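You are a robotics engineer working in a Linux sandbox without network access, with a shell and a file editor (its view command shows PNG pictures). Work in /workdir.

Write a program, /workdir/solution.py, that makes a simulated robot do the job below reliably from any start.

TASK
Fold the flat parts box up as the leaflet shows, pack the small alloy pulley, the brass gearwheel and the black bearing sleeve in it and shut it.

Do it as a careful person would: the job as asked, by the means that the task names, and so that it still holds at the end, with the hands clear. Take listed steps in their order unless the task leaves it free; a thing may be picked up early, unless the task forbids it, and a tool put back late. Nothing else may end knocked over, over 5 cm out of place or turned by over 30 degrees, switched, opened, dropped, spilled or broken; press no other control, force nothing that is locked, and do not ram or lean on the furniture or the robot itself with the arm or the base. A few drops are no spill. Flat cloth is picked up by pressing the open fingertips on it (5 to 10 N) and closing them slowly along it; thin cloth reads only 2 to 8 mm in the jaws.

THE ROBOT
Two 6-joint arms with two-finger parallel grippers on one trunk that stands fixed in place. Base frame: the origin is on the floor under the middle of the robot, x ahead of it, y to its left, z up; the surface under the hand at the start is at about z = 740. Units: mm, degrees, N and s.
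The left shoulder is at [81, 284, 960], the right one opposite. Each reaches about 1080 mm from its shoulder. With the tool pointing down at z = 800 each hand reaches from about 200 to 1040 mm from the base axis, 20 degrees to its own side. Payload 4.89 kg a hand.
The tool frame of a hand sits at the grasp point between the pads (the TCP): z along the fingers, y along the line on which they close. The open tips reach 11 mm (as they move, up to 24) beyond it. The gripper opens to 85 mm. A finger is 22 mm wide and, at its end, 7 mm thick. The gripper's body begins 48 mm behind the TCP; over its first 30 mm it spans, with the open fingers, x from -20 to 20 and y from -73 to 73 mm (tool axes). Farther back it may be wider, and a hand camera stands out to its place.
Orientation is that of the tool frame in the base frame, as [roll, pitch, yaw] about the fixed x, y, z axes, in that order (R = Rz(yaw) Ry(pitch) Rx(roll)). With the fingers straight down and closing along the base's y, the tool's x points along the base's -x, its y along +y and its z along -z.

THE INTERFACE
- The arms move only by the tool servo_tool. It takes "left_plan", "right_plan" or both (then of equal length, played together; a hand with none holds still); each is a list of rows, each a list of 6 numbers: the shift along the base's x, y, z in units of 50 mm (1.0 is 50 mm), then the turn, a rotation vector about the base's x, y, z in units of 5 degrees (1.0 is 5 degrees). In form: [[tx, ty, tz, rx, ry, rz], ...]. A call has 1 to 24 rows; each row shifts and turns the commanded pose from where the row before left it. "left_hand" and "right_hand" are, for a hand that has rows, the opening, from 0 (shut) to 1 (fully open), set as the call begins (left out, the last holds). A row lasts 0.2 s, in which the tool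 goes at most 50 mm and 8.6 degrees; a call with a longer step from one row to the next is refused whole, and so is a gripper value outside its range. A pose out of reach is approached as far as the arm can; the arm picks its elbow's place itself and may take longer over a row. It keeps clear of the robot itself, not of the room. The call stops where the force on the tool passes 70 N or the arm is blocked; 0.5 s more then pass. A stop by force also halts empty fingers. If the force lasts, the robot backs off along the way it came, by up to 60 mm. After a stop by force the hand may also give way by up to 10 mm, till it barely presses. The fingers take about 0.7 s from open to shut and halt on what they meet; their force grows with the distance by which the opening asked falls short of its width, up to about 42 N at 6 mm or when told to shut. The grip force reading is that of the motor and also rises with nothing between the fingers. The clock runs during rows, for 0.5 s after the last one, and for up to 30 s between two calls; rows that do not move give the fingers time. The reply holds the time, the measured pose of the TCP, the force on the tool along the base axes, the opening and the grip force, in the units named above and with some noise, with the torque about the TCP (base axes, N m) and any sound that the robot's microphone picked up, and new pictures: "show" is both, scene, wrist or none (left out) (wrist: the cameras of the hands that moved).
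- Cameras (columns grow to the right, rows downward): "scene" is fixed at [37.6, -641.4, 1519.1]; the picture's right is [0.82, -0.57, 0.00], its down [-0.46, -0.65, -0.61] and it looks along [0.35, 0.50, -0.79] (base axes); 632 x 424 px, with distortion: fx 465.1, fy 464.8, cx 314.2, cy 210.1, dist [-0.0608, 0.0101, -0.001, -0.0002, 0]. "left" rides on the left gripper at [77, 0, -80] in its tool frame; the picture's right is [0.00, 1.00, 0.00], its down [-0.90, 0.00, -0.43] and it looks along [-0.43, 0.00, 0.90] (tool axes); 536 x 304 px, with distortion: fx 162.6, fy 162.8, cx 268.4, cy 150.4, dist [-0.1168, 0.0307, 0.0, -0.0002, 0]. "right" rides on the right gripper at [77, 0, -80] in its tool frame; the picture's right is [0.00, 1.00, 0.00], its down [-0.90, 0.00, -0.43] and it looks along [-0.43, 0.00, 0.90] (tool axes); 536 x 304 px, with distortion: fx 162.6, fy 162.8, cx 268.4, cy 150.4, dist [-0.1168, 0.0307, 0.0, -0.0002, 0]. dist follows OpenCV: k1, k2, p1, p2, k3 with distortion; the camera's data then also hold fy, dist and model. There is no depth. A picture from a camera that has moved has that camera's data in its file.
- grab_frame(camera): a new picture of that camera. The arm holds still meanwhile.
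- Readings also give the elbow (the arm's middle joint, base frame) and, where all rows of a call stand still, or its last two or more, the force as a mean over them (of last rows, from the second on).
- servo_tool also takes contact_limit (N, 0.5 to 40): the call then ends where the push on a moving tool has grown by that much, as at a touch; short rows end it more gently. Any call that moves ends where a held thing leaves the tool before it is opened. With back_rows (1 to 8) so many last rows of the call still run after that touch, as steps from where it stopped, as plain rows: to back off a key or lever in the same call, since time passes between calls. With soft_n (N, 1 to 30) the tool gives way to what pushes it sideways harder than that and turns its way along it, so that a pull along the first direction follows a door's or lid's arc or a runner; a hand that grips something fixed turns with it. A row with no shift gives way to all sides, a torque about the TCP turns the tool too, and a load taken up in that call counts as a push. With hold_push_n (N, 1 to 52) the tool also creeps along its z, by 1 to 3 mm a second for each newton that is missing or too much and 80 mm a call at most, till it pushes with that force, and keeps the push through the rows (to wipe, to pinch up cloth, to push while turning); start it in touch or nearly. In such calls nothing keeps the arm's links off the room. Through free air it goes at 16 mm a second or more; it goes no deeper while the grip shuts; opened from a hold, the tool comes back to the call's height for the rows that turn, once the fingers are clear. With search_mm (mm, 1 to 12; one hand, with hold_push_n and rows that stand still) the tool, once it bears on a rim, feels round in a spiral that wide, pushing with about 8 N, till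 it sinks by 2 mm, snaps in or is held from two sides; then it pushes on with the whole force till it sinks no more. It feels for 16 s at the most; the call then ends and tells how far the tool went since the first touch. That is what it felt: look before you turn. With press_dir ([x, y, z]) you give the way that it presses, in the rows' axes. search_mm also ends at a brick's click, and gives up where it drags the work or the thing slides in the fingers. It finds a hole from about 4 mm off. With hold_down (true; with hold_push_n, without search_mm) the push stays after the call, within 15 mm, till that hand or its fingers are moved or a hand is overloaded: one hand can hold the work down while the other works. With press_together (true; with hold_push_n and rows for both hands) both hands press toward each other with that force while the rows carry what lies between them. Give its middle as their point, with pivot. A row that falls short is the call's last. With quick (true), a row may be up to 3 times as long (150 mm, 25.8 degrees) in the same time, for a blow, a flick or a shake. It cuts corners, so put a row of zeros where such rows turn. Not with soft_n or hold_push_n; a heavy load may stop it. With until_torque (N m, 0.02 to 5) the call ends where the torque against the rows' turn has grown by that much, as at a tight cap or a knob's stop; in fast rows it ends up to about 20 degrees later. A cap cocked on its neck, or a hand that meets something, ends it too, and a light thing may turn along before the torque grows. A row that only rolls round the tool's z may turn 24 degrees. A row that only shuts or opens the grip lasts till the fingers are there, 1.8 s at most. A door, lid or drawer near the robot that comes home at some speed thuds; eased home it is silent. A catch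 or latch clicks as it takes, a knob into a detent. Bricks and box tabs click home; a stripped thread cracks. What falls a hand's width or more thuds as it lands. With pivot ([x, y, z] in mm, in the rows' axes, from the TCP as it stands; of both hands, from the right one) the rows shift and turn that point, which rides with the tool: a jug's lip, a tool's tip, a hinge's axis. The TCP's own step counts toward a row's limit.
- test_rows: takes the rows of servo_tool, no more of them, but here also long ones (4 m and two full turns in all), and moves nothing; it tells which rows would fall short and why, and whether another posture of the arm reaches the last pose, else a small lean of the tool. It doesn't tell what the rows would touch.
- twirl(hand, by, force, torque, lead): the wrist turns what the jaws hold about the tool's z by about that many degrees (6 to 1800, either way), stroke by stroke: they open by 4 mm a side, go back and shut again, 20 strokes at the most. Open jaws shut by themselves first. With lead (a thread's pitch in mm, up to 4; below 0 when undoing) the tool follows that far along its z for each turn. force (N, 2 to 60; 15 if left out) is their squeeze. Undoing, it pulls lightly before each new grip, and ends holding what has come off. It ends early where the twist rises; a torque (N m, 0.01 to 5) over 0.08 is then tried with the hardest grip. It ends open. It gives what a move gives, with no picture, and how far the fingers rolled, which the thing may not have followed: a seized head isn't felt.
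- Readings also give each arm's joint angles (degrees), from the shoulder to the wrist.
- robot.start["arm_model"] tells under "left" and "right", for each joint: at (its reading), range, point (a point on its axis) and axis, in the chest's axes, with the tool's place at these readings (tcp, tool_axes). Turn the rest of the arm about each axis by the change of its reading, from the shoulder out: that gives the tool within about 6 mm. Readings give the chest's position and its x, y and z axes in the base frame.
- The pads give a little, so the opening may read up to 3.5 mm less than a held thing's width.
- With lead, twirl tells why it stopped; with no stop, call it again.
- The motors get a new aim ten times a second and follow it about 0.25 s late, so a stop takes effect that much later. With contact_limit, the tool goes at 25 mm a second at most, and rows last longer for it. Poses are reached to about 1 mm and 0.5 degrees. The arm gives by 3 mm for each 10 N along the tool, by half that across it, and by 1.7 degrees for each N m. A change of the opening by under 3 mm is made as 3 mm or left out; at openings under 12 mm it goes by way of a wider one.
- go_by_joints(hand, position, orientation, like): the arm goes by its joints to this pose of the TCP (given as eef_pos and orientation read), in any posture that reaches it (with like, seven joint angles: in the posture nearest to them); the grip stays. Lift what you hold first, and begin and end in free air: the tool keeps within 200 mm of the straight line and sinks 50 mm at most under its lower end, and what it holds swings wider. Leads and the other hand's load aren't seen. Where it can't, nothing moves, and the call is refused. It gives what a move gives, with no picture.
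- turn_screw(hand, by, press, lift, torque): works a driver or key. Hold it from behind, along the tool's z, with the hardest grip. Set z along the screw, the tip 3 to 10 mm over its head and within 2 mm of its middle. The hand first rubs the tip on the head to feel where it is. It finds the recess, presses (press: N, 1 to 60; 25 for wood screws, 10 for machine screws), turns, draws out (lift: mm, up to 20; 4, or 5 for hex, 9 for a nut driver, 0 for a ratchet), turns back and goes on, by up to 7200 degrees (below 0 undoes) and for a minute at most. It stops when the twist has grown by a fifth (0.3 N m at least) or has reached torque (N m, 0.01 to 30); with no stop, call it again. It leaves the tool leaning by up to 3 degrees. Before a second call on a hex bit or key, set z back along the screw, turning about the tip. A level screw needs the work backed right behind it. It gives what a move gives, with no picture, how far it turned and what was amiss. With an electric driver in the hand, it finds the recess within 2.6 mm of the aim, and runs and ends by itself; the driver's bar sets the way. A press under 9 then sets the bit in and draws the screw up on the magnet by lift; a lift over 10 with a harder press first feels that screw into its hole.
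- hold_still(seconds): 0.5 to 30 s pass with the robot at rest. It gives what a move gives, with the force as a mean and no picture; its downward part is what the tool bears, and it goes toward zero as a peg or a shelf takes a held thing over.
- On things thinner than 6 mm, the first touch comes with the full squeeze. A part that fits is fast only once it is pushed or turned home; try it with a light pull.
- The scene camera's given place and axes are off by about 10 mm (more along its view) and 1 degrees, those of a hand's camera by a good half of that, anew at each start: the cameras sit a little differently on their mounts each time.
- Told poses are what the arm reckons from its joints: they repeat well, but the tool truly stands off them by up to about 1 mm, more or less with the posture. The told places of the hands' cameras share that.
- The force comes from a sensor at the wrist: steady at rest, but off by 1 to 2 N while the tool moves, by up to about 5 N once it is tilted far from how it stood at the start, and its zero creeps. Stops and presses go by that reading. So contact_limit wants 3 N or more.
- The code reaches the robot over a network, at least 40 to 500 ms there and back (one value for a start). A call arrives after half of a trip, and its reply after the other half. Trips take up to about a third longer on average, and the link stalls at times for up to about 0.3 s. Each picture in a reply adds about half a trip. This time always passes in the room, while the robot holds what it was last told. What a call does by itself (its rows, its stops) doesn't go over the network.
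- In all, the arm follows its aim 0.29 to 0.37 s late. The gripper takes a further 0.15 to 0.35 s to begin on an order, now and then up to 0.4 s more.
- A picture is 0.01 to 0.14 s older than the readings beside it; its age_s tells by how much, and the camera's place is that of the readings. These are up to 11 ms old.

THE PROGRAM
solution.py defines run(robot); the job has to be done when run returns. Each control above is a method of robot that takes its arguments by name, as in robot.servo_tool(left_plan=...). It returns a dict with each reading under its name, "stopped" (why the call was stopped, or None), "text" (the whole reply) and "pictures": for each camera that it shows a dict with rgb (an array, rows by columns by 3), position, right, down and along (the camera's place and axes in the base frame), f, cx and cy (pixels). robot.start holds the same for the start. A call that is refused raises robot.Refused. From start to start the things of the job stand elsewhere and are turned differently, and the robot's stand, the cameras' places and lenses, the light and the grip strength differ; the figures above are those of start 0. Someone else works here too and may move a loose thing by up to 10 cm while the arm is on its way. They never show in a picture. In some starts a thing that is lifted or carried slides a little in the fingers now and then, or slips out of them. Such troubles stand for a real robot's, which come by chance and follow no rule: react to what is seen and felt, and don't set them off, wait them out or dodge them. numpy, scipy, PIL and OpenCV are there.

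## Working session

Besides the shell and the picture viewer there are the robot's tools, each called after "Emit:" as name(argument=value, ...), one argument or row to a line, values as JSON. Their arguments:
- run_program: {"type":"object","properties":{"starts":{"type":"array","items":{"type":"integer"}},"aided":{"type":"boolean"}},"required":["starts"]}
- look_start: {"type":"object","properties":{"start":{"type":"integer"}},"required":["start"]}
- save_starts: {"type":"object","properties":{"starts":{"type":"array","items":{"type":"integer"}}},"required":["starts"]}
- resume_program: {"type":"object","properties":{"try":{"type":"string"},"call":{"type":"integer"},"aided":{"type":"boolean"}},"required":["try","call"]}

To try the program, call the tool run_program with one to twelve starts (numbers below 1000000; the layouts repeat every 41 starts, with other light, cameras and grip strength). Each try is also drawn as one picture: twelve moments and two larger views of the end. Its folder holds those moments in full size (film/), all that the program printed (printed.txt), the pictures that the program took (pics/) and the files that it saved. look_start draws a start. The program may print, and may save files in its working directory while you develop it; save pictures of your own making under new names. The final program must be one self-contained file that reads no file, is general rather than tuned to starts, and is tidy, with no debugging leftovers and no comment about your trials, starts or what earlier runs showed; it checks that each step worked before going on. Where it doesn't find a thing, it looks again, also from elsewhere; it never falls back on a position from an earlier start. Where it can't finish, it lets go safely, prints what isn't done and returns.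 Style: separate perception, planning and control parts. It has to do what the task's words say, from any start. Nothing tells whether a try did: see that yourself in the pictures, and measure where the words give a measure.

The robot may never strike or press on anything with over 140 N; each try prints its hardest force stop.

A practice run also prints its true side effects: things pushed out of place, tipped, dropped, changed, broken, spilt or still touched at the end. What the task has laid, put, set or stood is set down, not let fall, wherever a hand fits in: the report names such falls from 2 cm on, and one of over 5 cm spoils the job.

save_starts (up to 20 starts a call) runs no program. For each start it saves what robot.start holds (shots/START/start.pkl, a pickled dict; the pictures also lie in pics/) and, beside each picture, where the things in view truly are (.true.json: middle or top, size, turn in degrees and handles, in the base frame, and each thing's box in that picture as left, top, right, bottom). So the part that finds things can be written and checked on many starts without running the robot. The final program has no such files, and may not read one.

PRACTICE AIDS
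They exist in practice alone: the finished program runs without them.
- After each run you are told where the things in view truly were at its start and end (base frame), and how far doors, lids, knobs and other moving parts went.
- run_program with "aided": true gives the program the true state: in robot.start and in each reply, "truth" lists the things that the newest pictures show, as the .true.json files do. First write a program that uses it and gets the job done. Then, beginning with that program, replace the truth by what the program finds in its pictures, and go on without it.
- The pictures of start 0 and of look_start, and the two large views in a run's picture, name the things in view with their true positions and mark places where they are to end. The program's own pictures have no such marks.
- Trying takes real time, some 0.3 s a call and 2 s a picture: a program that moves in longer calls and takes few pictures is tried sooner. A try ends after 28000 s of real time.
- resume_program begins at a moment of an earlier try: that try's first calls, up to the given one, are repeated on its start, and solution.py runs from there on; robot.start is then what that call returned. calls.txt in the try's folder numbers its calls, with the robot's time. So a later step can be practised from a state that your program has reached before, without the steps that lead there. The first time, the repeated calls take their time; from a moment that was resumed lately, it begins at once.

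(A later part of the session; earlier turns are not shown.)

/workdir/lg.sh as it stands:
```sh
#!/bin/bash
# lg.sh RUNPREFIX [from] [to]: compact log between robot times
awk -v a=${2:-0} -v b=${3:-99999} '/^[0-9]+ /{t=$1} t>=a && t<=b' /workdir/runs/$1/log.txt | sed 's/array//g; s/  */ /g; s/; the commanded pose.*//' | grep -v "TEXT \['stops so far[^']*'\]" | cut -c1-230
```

```bash
cd /workdir && cp -r src bak/src_065; for s in 38 32; do echo == $s; ./lg.sh 065_start$s | awk '/lid 50/{f=1} f' | cut -c1-170 | head -24; done; echo == 39; ./lg.sh 065_start39 | tail -32 | cut -c1-120 | uniq -c
```

```text
== 38
750 lid 50 l tip [ 0.7 93.1 41.9] F [4.5 1.1 2. ] op 0.0 r tip [ 0.3 2.7 134.4] F [ 0.3 -0.7 -0.1] op 0.0
759 tuck in l tip [ 0.3 76.5 65.2] F [4.9 1.5 1.6] op 0.0 r tip [ 0.1 30.1 80.6] F [0.6 0.4 0.5] op 0.0
764 lid 84 r tip [-0.1 32.1 70.1] F [-0.3 0.6 0.6] op 0.0
765 lid 88 r tip [ 0.4 32.8 62.1] F [-0.3 0.8 -0.1] op 0.0
767 lid 90 r tip [ 0. 32.9 57.5] F [-0.4 0.7 0.8] op 0.0
768 lid 91 r tip [-0.1 32.9 55.2] F [-0.6 1. 0.8] op 0.0
784 look x=423.2 y=-281.1 yaw=3.8 lid=82.8 agree 0.73 n 143 
 TRUE bw=88 fw=90 iw=94 lbe=90 lfe=90 llw=96 ls=89 lid=94 lf=86 rbe=90 rfe=90 rlw=96 rs=90 wt=85 @423,-281,4
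800 lid 50 l tip [ 0.8 93.4 42.4] F [3.8 1. 2.1] op 0.0 r tip [ 0.3 2.3 133.9] F [-0.5 -0.7 -0.4] op 0.0
809 tuck in l tip [ 0.1 76.2 64.8] F [4.7 1.7 2.1] op 0.0 r tip [ 0.2 29.7 80.6] F [-0.1 0.4 -0.9] op 0.0
814 lid 84 r tip [ 0.1 32. 69.7] F [-0.4 -0.3 -1. ] op 0.0
816 lid 88 r tip [ 0. 32.8 61.3] F [-0.4 -0. -0.9] op 0.0
817 lid 90 r tip [ 0.1 32.6 56.7] F [-0.8 -0.3 -0.8] op 0.0
819 lid 91 r tip [ 0.5 32.7 55. ] F [-0.5 0.7 0.3] op 0.0
835 look x=423.0 y=-281.3 yaw=3.8 lid=83.0 agree 0.74 n 153 
 TRUE bw=88 fw=90 iw=94 lbe=90 llw=96 lid=94 lf=86 rbe=90 rlw=96 rs=90 wt=85 @423,-281,4
851 lid 50 l tip [ 0.7 93.4 41.8] F [4.4 0.7 2.6] op 0.0 r tip [ 0.1 2.5 134.3] F [-0.1 0.8 -1.2] op 0.0
859 tuck in l tip [ 0.6 76.8 64.7] F [5.3 1.3 1.8] op 0.0 r tip [ 0. 29.6 80.8] F [ 0.4 0.9 -1.5] op 0.0
864 lid 84 r tip [ 0.2 31.7 69.9] F [-0.2 0.5 -0.9] op 0.0
866 lid 88 r tip [ 0.2 32.7 61.6] F [-0.6 0.7 -1.7] op 0.0
868 lid 90 r tip [ 0.4 32.5 57.4] F [-0.4 0.3 -1.6] op 0.0
869 lid 91 r tip [ 0.3 32.5 55.2] F [-0.4 0.9 -2. ] op 0.0
885 look x=423.0 y=-281.5 yaw=3.8 lid=82.8 agree 0.74 n 160 
 TRUE bw=88 fw=90 iw=94 lbe=90 llw=96 lid=94 lf=86 rbe=90 rlw=96 rs=90 wt=85 @423,-281,4
== 32
783 lid 50 l tip [-0.2 91.8 41.8] F [1.1 0.1 0.1] op 0.0 r tip [ 0.5 3.5 134.9] F [-0. -1.3 1.1] op 0.0
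792 tuck in l tip [ 0.4 75.7 64.6] F [ 1.2 2.2 -1.4] op 0.0 r tip [ 0.4 30.5 81.1] F [ 0.1 -2. 3.2] op 0.0
797 lid 84 r tip [ 0.6 32.2 70.4] F [-0.2 -0.1 1.4] op 0.0
799 lid 88 r tip [ 0.1 33.1 61.7] F [-0.7 -0.1 1.9] op 0.0
800 lid 90 r tip [ 0.5 32.7 57.5] F [-0.1 0.2 2.5] op 0.0
802 lid 91 r tip [ 0.3 32.9 55.6] F [-0.7 0.3 2.2] op 0.0
817 look x=421.2 y=-259.0 yaw=6.7 lid=83.5 agree 0.74 n 169 
 TRUE bw=88 fw=90 iw=94 lbe=90 lfe=90 llw=96 ls=89 lid=94 lf=86 rbe=90 rfe=90 rlw=96 rs=90 wt=86 @420,-259,7
834 lid 50 l tip [ 0.4 92. 41.9] F [ 0.5 0.3 -0. ] op 0.0 r tip [ -0. 2.7 134.1] F [-0.3 0. 0.4] op 0.0
842 tuck in l tip [ 0.9 75.2 65. ] F [ 1.3 -0.2 -0.2] op 0.0 r tip [-0.2 30.3 79.9] F [-0.6 -0.3 0.4] op 0.0
847 lid 84 r tip [-0.1 32. 69.7] F [-0.9 0.3 0.7] op 0.0
849 lid 88 r tip [ 0.3 32.7 61.8] F [-0.4 -0.4 0.4] op 0.0
850 lid 90 r tip [ 0.2 32.4 57.8] F [-0.7 -0.1 0.3] op 0.0
852 lid 91 r tip [ 0.3 32.4 55.6] F [-0.2 0.5 0.4] op 0.0
868 look x=421.1 y=-258.9 yaw=6.7 lid=83.8 agree 0.74 n 164 
 TRUE bw=88 fw=90 iw=94 lbe=90 llw=96 lid=94 lf=86 rbe=90 rlw=96 rs=90 wt=86 @420,-259,7
884 lid 50 l tip [ 0.9 92.3 41.9] F [ 1.1 0.7 -0.3] op 0.0 r tip [ -0.2 3. 133.5] F [-0.3 -0. 0.4] op 0.0
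892 tuck in l tip [ 1.6 75.7 64.8] F [ 1.6 0. -0.2] op 0.0 r tip [-0.4 30.1 79.8] F [-0.4 -0. 0.4] op 0.0
897 lid 84 r tip [-0.2 32. 69.4] F [-0.8 -0.2 0.6] op 0.0
899 lid 88 r tip [ 0.4 32.9 60.9] F [-0.9 -0.5 0.5] op 0.0
900 lid 90 r tip [-0.4 33. 56.5] F [-0.5 -0. 0.2] op 0.0
902 lid 91 r tip [-0.5 33. 54.9] F [-0.2 0.3 1.6] op 0.0
918 look x=421.0 y=-259.1 yaw=6.7 lid=83.7 agree 0.74 n 165 
 TRUE bw=88 fw=90 iw=94 lbe=90 llw=96 lid=94 lf=86 rbe=90 rlw=96 rs=90 wt=86 @420,-259,7
== 39
      1  TEXT ['stopped in row 6 (left hand): the held thing left the tool
      1 327 close l tip [-0.4 90.3 35.2] F [-0. 1.4 1.9] op 43.2
      1  TEXT ['stopped in row 6 (left hand): the held thing left the tool
      1 330 close l tip [-0.6 89.2 33.8] F [-1.1 0.9 2.6] op 33.7
      1 332 close l tip [-0.2 88. 31.2] F [-0.5 -0.9 2.7] op 26.1
      1  TEXT ['stopped in row 5 (left hand): the held thing left the tool
      1 335 close l tip [-0.1 86.7 30.7] F [-2.5 -5.3 7.3] op 18.5
      1 336 close l tip [-0.1 86.6 28.2] F [ -2.4 -12.2 5.8] op 15.2
      1  TEXT ['stopped in row 9 (left hand): the held thing left the tool
      1  TEXT ['stopped in row 5 (left hand): the held thing left the tool
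      1 344 leaned l tip [ 0.5 82.1 32. ] F [-0.5 -4.9 4.3] op 12.5
      1 345 press l tip [ 0.1 82.2 29.5] F [ 0.2 -3.8 4.7] op 12.5
      1 347 press l tip [ 0.5 82.4 27.4] F [-0.4 -3.7 7.5] op 11.9
      1 348 press l tip [ 0.9 82.4 26.6] F [-2. -2.6 13.7] op 11.9
      1 350 press l tip [ 1.4 82.2 25. ] F [-3.2 -1.2 19.3] op 11.6
      1 352 press l tip [ 1.4 82.5 24.7] F [-2.9 0.5 18.5] op 10.6
      1 353 press l tip [ 1.4 82.6 24.3] F [-3.3 2.6 24.8] op 10.6
      1 355 press l tip [ 1.8 82.6 23.2] F [-4.9 5.2 33. ] op 10.6
      1 356 press l tip [ 2.1 82.6 22.5] F [-5.1 4.7 38.7] op 10.6
      1 358 press l tip [ 2.4 82.4 21.7] F [-7.8 6.4 44.5] op 10.6
      1  TEXT ['stopped in row 3 (left hand): the held thing left the tool
      1  TEXT ['heard: click, click', 'stopped in row 2 (left hand): the held thing left the tool
      8  TEXT ['stopped in row 1 (left hand): the held thing left the tool
      1 Stopped: stopped in row 1 (left hand): the held thing left the tool
      1  TEXT ['stopped in row 3 (left hand): the held thing left the tool
```

```bash
cd /workdir && ./lg.sh 065_start6 | awk '/righted/{f=1} f' | grep -v TRUE | sed 's/array//g' | cut -c1-170 | head -60
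```

```text
708 righted r tip [ 0.6 -265.5 137.8] F [-0.2 -0.2 0.1] op 2.7
714 look x=482.2 y=-260.4 yaw=-0.0 back wall=33.7 agree 0.89 n 166 
726 parts ('brass', ([635.5, 91.5]), 0.82) ('black', ([488.5, 126. ]), 0.64)
730 parts ('small', ([658. , 1.5]), 0.96) ('brass', ([637., 90.]), 0.84)
737 gripped l tip [154.9 350.7 1.4] F [0.1 0.1 0.4] op 0.0
743 parts ('black', ([490. , 121.5]), 0.8)
750 gripped l tip [ 7.6 382. 3.6] F [0.1 0.2 0.3] op 43.5
755 carried l tip [-38.1 -14.3 30.2] F [-0.3 -0.2 -1.4] op 43.5
758 down l tip [-37.9 -14.2 6.4] F [-0.5 0.2 2.5] op 43.5
765 look x=483.4 y=-260.9 yaw=-0.2 agree 0.91 n 86 
767 parts
769 parts
773 parts ('black', ([ 476.4, -198.9]), 0.5)
776 parts ('black', ([ 444.9, -275.4]), 0.86)
778 parts ('black', ([ 444.9, -273.9]), 0.74)
784 gripped l tip [-38.6 -13.2 6.4] F [0.3 0.3 0.2] op 43.5
786 carried l tip [-37.9 -14.6 30.2] F [ 0.1 0.1 -1.1] op 43.5
789 down l tip [-38.8 -14. 6.4] F [0.4 0.5 2.2] op 43.5
796 look x=483.1 y=-260.8 yaw=-0.3 agree 0.94 n 90 
798 parts
800 parts
804 parts ('black', ([ 477.6, -192.8]), 0.48)
807 parts ('black', ([ 444.6, -275.3]), 0.88)
809 parts ('black', ([ 444.6, -273.8]), 0.74)
816 gripped l tip [-39.1 -12.6 6.9] F [0.2 0.4 0.4] op 43.5
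817 carried l tip [-38.8 -13.6 29.8] F [-0. 0.3 -1.5] op 43.5
820 down l tip [-38.8 -13.6 6.8] F [ 0.2 -0.4 2.1] op 43.5
827 look x=483.6 y=-260.5 yaw=-0.2 agree 0.96 n 87 
829 parts
831 parts
835 parts ('black', ([ 476.6, -192.5]), 0.49)
838 parts ('black', ([ 445.1, -273.5]), 0.87)
840 parts ('black', ([ 445.1, -273.5]), 0.71)
846 gripped l tip [-38.3 -12.9 6.3] F [0.2 0.4 0.7] op 43.5
848 carried l tip [-36.9 -13.5 30.1] F [ 0.3 0.1 -1.5] op 43.5
850 down l tip [-37.4 -13.5 6.5] F [-0.1 0.4 2.6] op 43.5
858 look x=483.5 y=-260.4 yaw=-0.3 agree 0.97 n 94 
860 parts
862 parts
866 parts ('black', ([ 475. , -196.9]), 0.48)
869 parts ('black', ([ 446.5, -273.4]), 0.89)
871 parts ('black', ([ 446.5, -273.4]), 0.74)
878 gripped l tip [-36.8 -13.8 5.9] F [0.2 0.1 0.4] op 43.5
879 carried l tip [-37.3 -14.5 29.8] F [-0. 0.2 -1. ] op 43.5
882 down l tip [-37.5 -14.7 5.6] F [0.2 0.4 2.2] op 43.5
889 look x=483.5 y=-260.3 yaw=-0.3 agree 0.93 n 87 
891 parts
893 parts
897 parts ('black', ([ 476.5, -192.3]), 0.52)
900 parts ('black', ([ 445. , -274.8]), 0.87)
902 parts ('black', ([ 445. , -273.3]), 0.72)
909 gripped l tip [-38.3 -12.7 6.4] F [-0.3 0.2 0.4] op 43.5
910 carried l tip [-38.2 -13.7 29.7] F [-0.5 0.3 -1.4] op 43.5
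913 down l tip [-37.9 -13.7 6.3] F [ 1. -0.6 2.1] op 43.5
920 look x=483.7 y=-259.8 yaw=-0.4 agree 0.93 n 91 
922 parts
924 parts
928 parts ('black', ([ 476.7, -191.8]), 0.52)
931 parts ('black', ([ 446.7, -274.3]), 0.87)
933 parts ('black', ([ 446.7, -272.8]), 0.72)
```

```bash
cd /workdir && cat mont.py | head -20; awk '$2>724 && $2<779 && /grab/' runs/065_start6/calls.txt | tr '\n' ';'; awk '$2>780 && $2<786 && /grab/' runs/065_start38/calls.txt;  awk '$2>812 && $2<818 && /grab/' runs/065_start32/calls.txt
```

```text
import sys,cv2,numpy as np,glob
def mont(files,out,cols=3,scale=1.0,crop=None):
    ims=[]
    for f in files:
        im=cv2.imread(f)
        if crop: im=im[crop[1]:crop[3],crop[0]:crop[2]]
        im=cv2.resize(im,None,fx=scale,fy=scale,interpolation=cv2.INTER_CUBIC)
        cv2.putText(im,f.split('/')[-1],(4,14),0,0.5,(0,255,255),1); ims.append(im)
    h=max(i.shape[0] for i in ims); w=max(i.shape[1] for i in ims)
    ims=[np.pad(i,((0,h-i.shape[0]),(0,w-i.shape[1]),(0,0))) for i in ims]
    while len(ims)%cols: ims.append(np.zeros_like(ims[0]))
    cv2.imwrite(out,np.vstack([np.hstack(ims[i:i+cols]) for i in range(0,len(ims),cols)]))
if __name__=='__main__':
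    mont(sys.argv[3:],'/workdir/v/m.png',int(sys.argv[1]),float(sys.argv[2]))
310 726.1 s grab_frame;312 730.6 s grab_frame;319 743.4 s grab_frame;328 765.4 s grab_frame;330 767.3 s grab_frame;332 769.4 s grab_frame;334 773.6 s grab_frame;336 775.9 s grab_frame;338 778.1 s grab_frame;360 784.5 s grab_frame
377 817.5 s grab_frame
```

```bash
cd /workdir && ls && wc -l src/*.py && cat src/a_model.py
```

```text
__pycache__
bak
build.sh
chk.py
edit.py
exp
kin.py
last.sh
lg.sh
lib.py
mont.py
off.py
pics
res.py
runs
scan.py
shots
solution.py
src
start0
summ.py
t1.py
t2.py
t3.py
t4.py
t5.py
tp1.py
tp2.py
tp3.py
tp4.py
tp5.py
tp6.py
tp7.py
tp8.py
tp9.py
v
  162 src/a_model.py
  282 src/b_perception.py
  236 src/c_planning.py
  197 src/d_control.py
   38 src/dev.py
  615 src/e_job.py
 1530 total
"""Fold a flat parts box as its leaflet shows, pack three machined parts in it and shut it.

Units are mm, degrees and N. The box frame has its origin on the table under the middle of the
box's floor, Y toward the front wall, X toward the side farther from the robot and Z up.
"""
import re
from collections import namedtuple

import cv2
import numpy as np
from scipy import ndimage
from scipy.optimize import least_squares
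from scipy.spatial.transform import Rotation

# ======================================================================================
# Geometry and the model of the box
# ======================================================================================

X, Y, Z = np.eye(3)
TABLE_Z = 740.0
CARD = 2.9
HALF_X, HALF_Y = 91.5, 86.6     # hinges of the floor
WALL = 53.0                     # height of the walls
EAR_Y = 83.0                    # hinges of the ears, and middle of the doubled front wall
INNER_Y, INNER_END = 146.2, 197.4
LID_Y, LID_LENGTH, LID_X = -HALF_Y - WALL, 163.1, 87.0
TUCK_Y = LID_Y - LID_LENGTH
FLAP = 44.8                     # width of the lid's wings and of its tuck
SIDES = {-1: 'near', 1: 'far'}


def vec(*values):
    return np.array(values, float)


def sin(degrees):
    return np.sin(np.radians(degrees))


def cos(degrees):
    return np.cos(np.radians(degrees))


def unit(v):
    return np.asarray(v, float) / np.linalg.norm(v)


def turn(axis, degrees):
    return Rotation.from_rotvec(unit(axis) * np.radians(degrees)).as_matrix()


def wrap(degrees):
    return (degrees + 180) % 360 - 180


Panel = namedtuple('Panel', 'parent hinge outward outline')


def make_panels():
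    """The die-cut blank: each panel with its parent, a point of its hinge and its outline."""
    def both(half):
        return half + [(-x, y) for x, y in reversed(half)]

    panels = {
        'floor': Panel(None, None, None, both([(HALF_X, -HALF_Y), (HALF_X, HALF_Y)])),
        'front wall': Panel('floor', (0, HALF_Y), Y, both([(92.5, HALF_Y), (92.5, HALF_Y + WALL)])),
        'wall top': Panel('front wall', (0, HALF_Y + WALL), Y, both([(92.5, HALF_Y + WALL), (92.5, INNER_Y)])),
        'inner wall': Panel('wall top', (0, INNER_Y), Y,
                            both([(89, INNER_Y), (86, INNER_END), (66, INNER_END), (63, 200.3),
                                  (32, 200.3), (29, INNER_END)])),
        'back wall': Panel('floor', (0, -HALF_Y), -Y, both([(90, -HALF_Y), (90, LID_Y)])),
        'lid': Panel('back wall', (0, LID_Y), -Y, both([(LID_X, LID_Y), (LID_X, TUCK_Y)])),
        'tuck': Panel('lid', (0, TUCK_Y), -Y, both([(82.5, TUCK_Y), (71.3, TUCK_Y - FLAP)])),
    }
    edge = HALF_X + WALL + 0.5
    ear = [(93, EAR_Y), (143.7, EAR_Y), (143.3, 124), (132, 143.3), (93, 143.3)]
    wing = [(0, 5), (8, 6.5), (17, 12.8), (28, 24.6), (38, 41), (FLAP, 59), (FLAP, 139.5), (0, 157)]
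    for sx, side in SIDES.items():
        panels[side + ' side'] = Panel('floor', (sx * HALF_X, 0), sx * X, [
            (sx * x, y) for x, y in ((HALF_X, -EAR_Y), (edge, -EAR_Y), (edge, EAR_Y), (HALF_X, EAR_Y))])
        for sy, end in ((1, 'front'), (-1, 'back')):
            panels[f'{side} {end} ear'] = Panel(side + ' side', (0, sy * EAR_Y), sy * Y,
                                                [(sx * x, sy * y) for x, y in ear])
        panels[side + ' wing'] = Panel('lid', (sx * LID_X, 0), sx * X,
                                       [(sx * (LID_X + x), LID_Y - s) for x, s in wing])
    return panels


PANELS = make_panels()
BACK_HINGE = vec(0, -HALF_Y, CARD / 2)


class Box(dict):
    """Where the box stands (x, y, yaw), how far it is rocked back, and the angle of each fold."""

    def __missing__(self, name):
        return 0.0

    def but(self, changes):
        return Box({**self, **changes})

    @property
    def origin(self):
        return vec(self['x'], self['y'], TABLE_Z)

    @property
    def axes(self):
        return turn(Z, self['yaw'])

    def to_base(self, points):
        return np.asarray(points, float) @ self.axes.T + self.origin

    def from_base(self, points):
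        return (np.asarray(points, float) - self.origin) @ self.axes

    def placements(self):
        """For each panel the rotation and shift that take it from the flat blank to the base frame."""
        rock = turn(X, self['rock'])
        placed = {'floor': (self.axes @ rock, self.to_base(BACK_HINGE - rock @ BACK_HINGE))}
        for name, panel in PANELS.items():
            if panel.parent:
                rotation, shift = placed[panel.parent]
                fold = turn(np.cross(panel.outward, Z), self[name])
                hinge = vec(*panel.hinge, CARD / 2)
                placed[name] = (rotation @ fold, shift + rotation @ (hinge - fold @ hinge))
        return placed


def sample_outlines(spacing=5.0):
    """Points along the panels' outlines: panel names, points, and the outline's direction there."""
    names, points, tangents = [], [], []
    for name, panel in PANELS.items():
        corners = np.array(panel.outline, float)
        for a, b in zip(corners, np.roll(corners, -1, axis=0)):
            count = max(1, round(np.linalg.norm(b - a) / spacing))
            for share in (np.arange(count) + 0.5) / count:
                names.append(name)
                points.append(vec(*(a + (b - a) * share), 0))
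                tangents.append(vec(*unit(b - a), 0))
    return np.array(names), np.array(points), np.array(tangents)


def dense_outline(panel, spacing=12.0):
    corners = np.array(panel.outline, float)
    ring = np.concatenate([np.linspace(a, b, int(np.linalg.norm(b - a) / spacing) + 1, endpoint=False)
                           for a, b in zip(corners, np.roll(corners, -1, axis=0))])
    return np.column_stack([ring, np.zeros(len(ring))])


EDGE_PANEL, EDGE_POINT, EDGE_TANGENT = sample_outlines()
OUTLINES = {name: dense_outline(panel) for name, panel in PANELS.items()}


def place_points(box, panel_names, flat_points):
    """Base-frame places of points given on the flat blank."""
    result = np.empty_like(flat_points)
    for name, (rotation, shift) in box.placements().items():
        chosen = panel_names == name
        result[chosen] = flat_points[chosen] @ rotation.T + shift
    return result
```

```bash
cd /workdir && cat src/b_perception.py
```

```text
# ======================================================================================
# Perception
# ======================================================================================

CARD_STEP = 0.035       # least fall in greenness from the table to the card


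class Picture:
    """One camera picture. `mount` corrects the camera's told place (mm) and axes (degrees)."""

    def __init__(self, camera, data, mount=None):
        self.camera = camera
        self.mount = np.zeros(6) if mount is None else mount
        self.position = np.array(data['position'], float)
        self.axes = np.array([data['right'], data['down'], data['along']], float)
        self.focal = vec(data['f'], data.get('fy', data['f']))
        self.centre = vec(data['cx'], data['cy'])
        self.distortion = np.array(data.get('dist', np.zeros(5)), float)
        self.logs = np.log(cv2.GaussianBlur(np.asarray(data['rgb'], np.float32), (0, 0), 0.8) + 6)
        self.green = self.logs @ np.float32([-0.7, 1, -0.3])
        self.red = self.logs[..., 0] - self.logs[..., 2]
        self.light = self.logs.mean(axis=2)
        self.fingertip_row = int(self.centre[1] + 0.14 * self.focal[1])
        self.lit = ndimage.minimum_filter(self.light, 3) > np.percentile(self.light, 75) - 1.45
        self.table_green = self.typical_table_green()

    def project(self, points, mount=None):
        mount = self.mount if mount is None else mount
        local = (np.asarray(points, float) - self.position) @ self.axes.T - mount[:3]
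        local = local @ Rotation.from_rotvec(np.radians(mount[3:])).as_matrix()
        depth = np.maximum(local[..., 2], 1.0)
        x, y = np.clip(local[..., 0] / depth, -3, 3), np.clip(local[..., 1] / depth, -3, 3)
        k1, k2, p1, p2, k3 = self.distortion
        r2 = x * x + y * y
        gain = 1 + r2 * (k1 + r2 * (k2 + r2 * k3))
        bent = np.stack([x * gain + 2 * p1 * x * y + p2 * (r2 + 2 * x * x),
                         y * gain + 2 * p2 * x * y + p1 * (r2 + 2 * y * y)], axis=-1)
        return bent * self.focal + self.centre

    @staticmethod
    def sample(image, pixels):
        """Values of an image at pixel positions (a grid of them); NaN outside the picture."""
        pixels = np.float32(pixels)
        return cv2.remap(np.float32(image), pixels[..., 0], pixels[..., 1], cv2.INTER_LINEAR,
                         borderMode=cv2.BORDER_CONSTANT, borderValue=(np.nan,) * 4)

    def typical_table_green(self):
        """Greenness of the lit table: the greener of the two big classes in front of the robot."""
        pixels = self.project(table_grid((250, 800), (-750, 550), 8))
        values = self.sample(np.where(self.lit, self.green, np.nan), pixels)
        values = values[np.isfinite(values)]
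        if len(values) < 50:
            values = self.green[self.lit]
        level = np.percentile(values, 80)
        for _ in range(4):
            level = np.median(values[values > level - CARD_STEP])
        return float(level)

    def card_votes(self):
        """+1 where the picture shows card, -1 where it shows the table, 0 where it is too dark."""
        return np.clip((self.table_green - 0.045 - self.green) / 0.03, -1, 1) * self.lit

    def silhouette(self, box, panels=PANELS, scale=2):
        mask = np.zeros((self.green.shape[0] * scale, self.green.shape[1] * scale), np.uint8)
        placed = box.placements()
        for name in panels:
            rotation, shift = placed[name]
            for height in (0, CARD / 2, CARD):
                pixels = self.project((OUTLINES[name] + height * Z) @ rotation.T + shift)
                cv2.fillPoly(mask, [np.int32(((pixels + 0.5) * scale - 0.5) * 8)], 1, shift=3)
        return cv2.resize(np.float32(mask), self.green.shape[::-1], interpolation=cv2.INTER_AREA)


def table_grid(x_range, y_range, cell, height=0.0):
    """Base-frame points of a level grid, indexed [x, y]."""
    xs, ys = np.meshgrid(np.arange(*x_range, cell), np.arange(*y_range, cell), indexing='ij')
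    return np.stack([xs, ys, np.full(xs.shape, TABLE_Z + height)], axis=-1)


MAP_X, MAP_Y, MAP_CELL = (60, 1000), (-900, 760), 4


def find_blank(pictures):
    """Rough pose of the flat blank anywhere on the table, or None."""
    grid = table_grid(MAP_X, MAP_Y, MAP_CELL)
    views = np.array([p.sample(p.card_votes(), p.project(grid)) for p in pictures])
    votes = np.float32(np.nansum(views, axis=0) / np.maximum(1, np.nansum(np.abs(views), axis=0)))
    half, middle = 82, vec(0, -74, 0)
    best_score, best = 0.4, None
    for yaw in range(-180, 180, 4):
        shape = np.zeros((2 * half + 1,) * 2, np.uint8)
        for outline in OUTLINES.values():
            cells = (outline - middle) @ turn(Z, yaw).T / MAP_CELL + half
            cv2.fillPoly(shape, [np.int32(np.round(cells[:, [1, 0]]))], 1)
        inside = np.float32(shape - cv2.erode(shape, np.ones((13, 13), np.uint8)))
        outside = np.float32(cv2.dilate(shape, np.ones((13, 13), np.uint8)) - shape)
        kernel = (inside / inside.sum() + shape / shape.sum() - 2 * outside / outside.sum()) / 4
        scores = cv2.filter2D(votes, -1, np.float32(kernel), borderType=cv2.BORDER_CONSTANT)
        cell = np.unravel_index(np.argmax(scores), scores.shape)
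        if scores[cell] > best_score:
            x, y, _ = grid[cell] - turn(Z, yaw) @ middle
            best_score, best = scores[cell], Box(x=x, y=y, yaw=yaw)
    return best


Edges = namedtuple('Edges', 'panels points normals pixels expected')


def match_edges(picture, box, reach):
    """Look within `reach` pixels of the model's silhouette for steps from card to table."""
    mask = picture.silhouette(box)
    under, over, ahead = (picture.project(place_points(box, EDGE_PANEL, EDGE_POINT + offset))
                          for offset in (0, CARD * Z, EDGE_TANGENT))
    normals = (ahead - under)[:, ::-1] * vec(1, -1)
    normals /= np.linalg.norm(normals, axis=1, keepdims=True) + 1e-9

    def profile(image, start, offsets):
        return picture.sample(image, start[:, None] + normals[:, None] * np.asarray(offsets)[:, None])

    either = profile(mask, (under + over) / 2, (-4, 4))
    normals[either[:, 1] > either[:, 0]] *= -1
    top_outermost = np.sum((over - under) * normals, axis=1) > 0
    start = np.where(top_outermost[:, None], over, under)
    cover = profile(mask, start, (-4, -2, 1.3, 2.5, 4))
    expected = (cover[:, :2] > 0.9).all(axis=1) & (cover[:, 2:] < 0.3).all(axis=1)
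    expected &= (profile(picture.lit, start, (-4, -2, 0, 2, 4)) > 0.5).all(axis=1)

    offsets = np.arange(-reach - 3, reach + 3.1, 0.5)
    green = profile(np.where(picture.lit, picture.green, np.nan), start, offsets)
    means = np.lib.stride_tricks.sliding_window_view(green, 5, axis=1).mean(axis=2)
    inner, outer = means[:, :-6], means[:, 6:]
    step = np.where((inner < picture.table_green - 0.035) & (outer > picture.table_green - 0.045),
                    np.minimum(outer - inner, 1), 0)
    step = np.nan_to_num(step)
    peak = np.clip(np.argmax(step, axis=1), 1, step.shape[1] - 2)
    rows = np.arange(len(peak))
    before, at, after = (step[rows, peak + k] for k in (-1, 0, 1))
    fine = np.clip((before - after) / np.minimum(before - 2 * at + after, -1e-9) / 2, -0.5, 0.5)
    found = expected & (at > CARD_STEP)
    pixels = start + normals * (offsets[peak + 5] + fine * 0.5)[:, None]
    points = EDGE_POINT + np.outer(top_outermost, CARD * Z)
    return Edges(EDGE_PANEL[found], points[found], normals[found], pixels[found], int(expected.sum()))


Fit = namedtuple('Fit', 'box mounts agreement count')
POSE = ('x', 'y', 'yaw')


def fit_box(pictures, guess, free=POSE, calibrate=False, reaches=(10, 6, 3, 2)):
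    """Fit the named values of the box, and if asked the cameras' mounts, to the card's silhouette.

    The agreement is the lowest share, over the pictures, of expected edge points that were found.
    """
    cameras = sorted({p.camera for p in pictures}) if calibrate else []
    start = np.concatenate([[guess[name] for name in free], np.zeros(6 * len(cameras))])
    spread = np.concatenate([np.full(len(free), 15.0), np.tile([4, 4, 6, 0.5, 0.5, 0.5], len(cameras))])

    def unpack(values):
        mounts = {c: values[len(free) + 6 * i:][:6] for i, c in enumerate(cameras)}
        return guess.but(dict(zip(free, values))), mounts

    def misses(values, matches):
        box, mounts = unpack(values)
        return [np.sum((p.project(place_points(box, e.panels, e.points), mounts.get(p.camera)) - e.pixels)
                       * e.normals, axis=1) for p, e in zip(pictures, matches)]

    values = start
    for reach in reaches:
        box, mounts = unpack(values)
        for picture in pictures:
            picture.mount = mounts.get(picture.camera, picture.mount)
        matches = [match_edges(p, box, reach) for p in pictures]
        values = least_squares(lambda v: np.concatenate(misses(v, matches) + [(v - start) / spread]),
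                               values, loss='cauchy', f_scale=reach / 4, max_nfev=12).x
    box, mounts = unpack(values)
    for picture in pictures:
        picture.mount = mounts.get(picture.camera, picture.mount)
    hits = [int(np.sum(np.abs(m) < 1.2)) for m in misses(values, matches)]
    shares = [h / e.expected for h, e in zip(hits, matches) if e.expected >= 25]
    return Fit(box, mounts, min(shares, default=0.0), sum(hits))


def scan_fold(pictures, box, names, angles):
    """The angle of a fold (`names` share it) whose silhouette covers the most card and least table."""
    scores = [sum(float(np.sum(p.silhouette(box.but(dict.fromkeys(names, a))) * p.card_votes()))
                  for p in pictures) for a in angles]
    good = np.asarray(angles)[np.array(scores) > max(scores) - 4]
    return float(good[np.argmin(np.abs(good - box[names[0]]))])


class TableMap:
    """How far each place is from anything that stands on the table, and from the table's edge."""

    def __init__(self, pictures, blank):
        grid = table_grid(MAP_X, MAP_Y, MAP_CELL)
        views = np.ma.masked_invalid([p.sample(np.where(p.lit, p.green - p.table_green, np.nan), p.project(grid))
                                      for p in pictures])
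        green = ndimage.median_filter(np.ma.median(views, axis=0).filled(-1), 3)
        labels, _ = ndimage.label(ndimage.binary_opening(green > -0.028, iterations=2))
        sizes = np.bincount(labels.ravel())
        self.bare = (labels > 0) & (sizes[labels] > 0.15 * sizes[1:].max(initial=1))
        top = np.zeros(green.shape, np.uint8)
        if self.bare.any():
            cv2.fillConvexPoly(top, cv2.convexHull(cv2.findNonZero(np.uint8(self.bare))), 1)
        covered = np.zeros_like(top)
        for outline in OUTLINES.values():
            cv2.fillPoly(covered, [np.int32(np.round(self.cells(blank.to_base(outline))[:, ::-1]))], 1)
        covered = ndimage.binary_dilation(covered, iterations=2)
        inland = ndimage.binary_erosion(top, iterations=4)
        self.things = ndimage.binary_opening(inland & ~self.bare & ~covered, iterations=2)
        for seen in (seen for p in pictures for seen in find_parts(p, (200, 800), (-250, 400)) if seen.score > 0.55):
            self.things |= (np.linalg.norm((grid - seen.place)[..., :2], axis=2) < seen.part.radius) & ~covered
        self.to_things = MAP_CELL * (ndimage.distance_transform_edt(~self.things)
                                     - ndimage.distance_transform_edt(self.things))
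        self.to_edge = MAP_CELL * (ndimage.distance_transform_edt(top) - ndimage.distance_transform_edt(1 - top))

    @staticmethod
    def cells(points):
        return (points[..., :2] - vec(MAP_X[0], MAP_Y[0])) / MAP_CELL

    def read(self, field, points):
        return ndimage.map_coordinates(field, np.moveaxis(self.cells(points), -1, 0), order=1, mode='nearest')



Part = namedtuple('Part', 'name radius bore')
PARTS = [Part('small alloy pulley', 26, 5), Part('brass gearwheel', 22.5, 5.5), Part('black bearing sleeve', 22, 15)]
PART_HEIGHT = 17.0
PART_CELL = 1.5
Sighting = namedtuple('Sighting', 'part place score')


def edge_directions(picture, grid):
    """At each grid point the colour edge's direction (as a doubled angle) times its certainty."""
    layers = np.dstack([picture.light, 3 * picture.green, picture.red])
    layers[picture.fingertip_row:] = np.nan
    from_above = cv2.GaussianBlur(picture.sample(layers, picture.project(grid)), (7, 7), 1.8 / PART_CELL)
    along_x, along_y = np.gradient(from_above, PART_CELL, axis=(0, 1))
    slopes = np.nan_to_num(np.sum((along_x + 1j * along_y) ** 2, axis=2))
    return slopes / (np.abs(slopes) + 0.013 ** 2)


def circle_scores(directions, radius, sectors=6):
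    """How well, and how evenly all round, the edges follow a circle about each grid point."""
    span = np.arange(-int(radius / PART_CELL) - 4, int(radius / PART_CELL) + 5) * PART_CELL
    offsets = span[:, None] + 1j * span[None, :]
    ring = np.exp(-0.5 * ((np.abs(offsets) - radius) / 1.4) ** 2)
    sector = np.floor(np.angle(offsets) / (2 * np.pi) * sectors) % sectors
    scores = []
    for k in range(sectors):
        kernel = ring * (sector == k) / ring[sector == k].sum() * np.exp(2j * np.angle(offsets))
        scores.append(sum(cv2.filter2D(np.float32(take(directions)), -1, np.float32(take(kernel)))
                          for take in (np.real, np.imag)))
    return np.mean(scores, axis=0) - 0.8 * np.std(scores, axis=0)


def is_shadow(picture, part, place):
    """A round shadow can pass for a ring with a wide bore, but it has the hue of what lies around it."""
    def hue(radii):
        angles = np.arange(0, 360, 15)
        points = place + np.multiply.outer(radii, np.column_stack([cos(angles), sin(angles), 0 * angles]))
        return np.nanmedian(picture.sample(np.dstack([picture.green, picture.red]), picture.project(points)), (0, 1))

    greener, redder = hue(np.linspace(part.bore + 2, part.radius - 2, 3)) - hue(part.radius + vec(8, 12, 16))
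    return part.bore > 10 and greener > -0.008 and abs(redder) < 0.15


def find_parts(picture, x_range, y_range, floor=0.0):
    """The parts in a stretch of the table, told by the circles of their rims and bores."""
    grid = table_grid(x_range, y_range, PART_CELL, floor + PART_HEIGHT)
    directions = edge_directions(picture, grid)
    circles = np.array([[circle_scores(directions, r) for r in (part.radius, part.bore)] for part in PARTS])
    scores = (circles.mean(axis=1) + circles.min(axis=1)) / 2
    sightings = []
    while scores.max() > 0.42 and len(sightings) < len(PARTS):
        kind, *cell = np.unravel_index(np.argmax(scores), scores.shape)
        place = grid[tuple(cell)]
        if not is_shadow(picture, PARTS[kind], place):
            sightings.append(Sighting(PARTS[kind], place, float(scores.max())))
        scores[:, np.linalg.norm(grid - place, axis=2) < 36] = 0
    return sorted(sightings, key=lambda seen: PARTS.index(seen.part))
```

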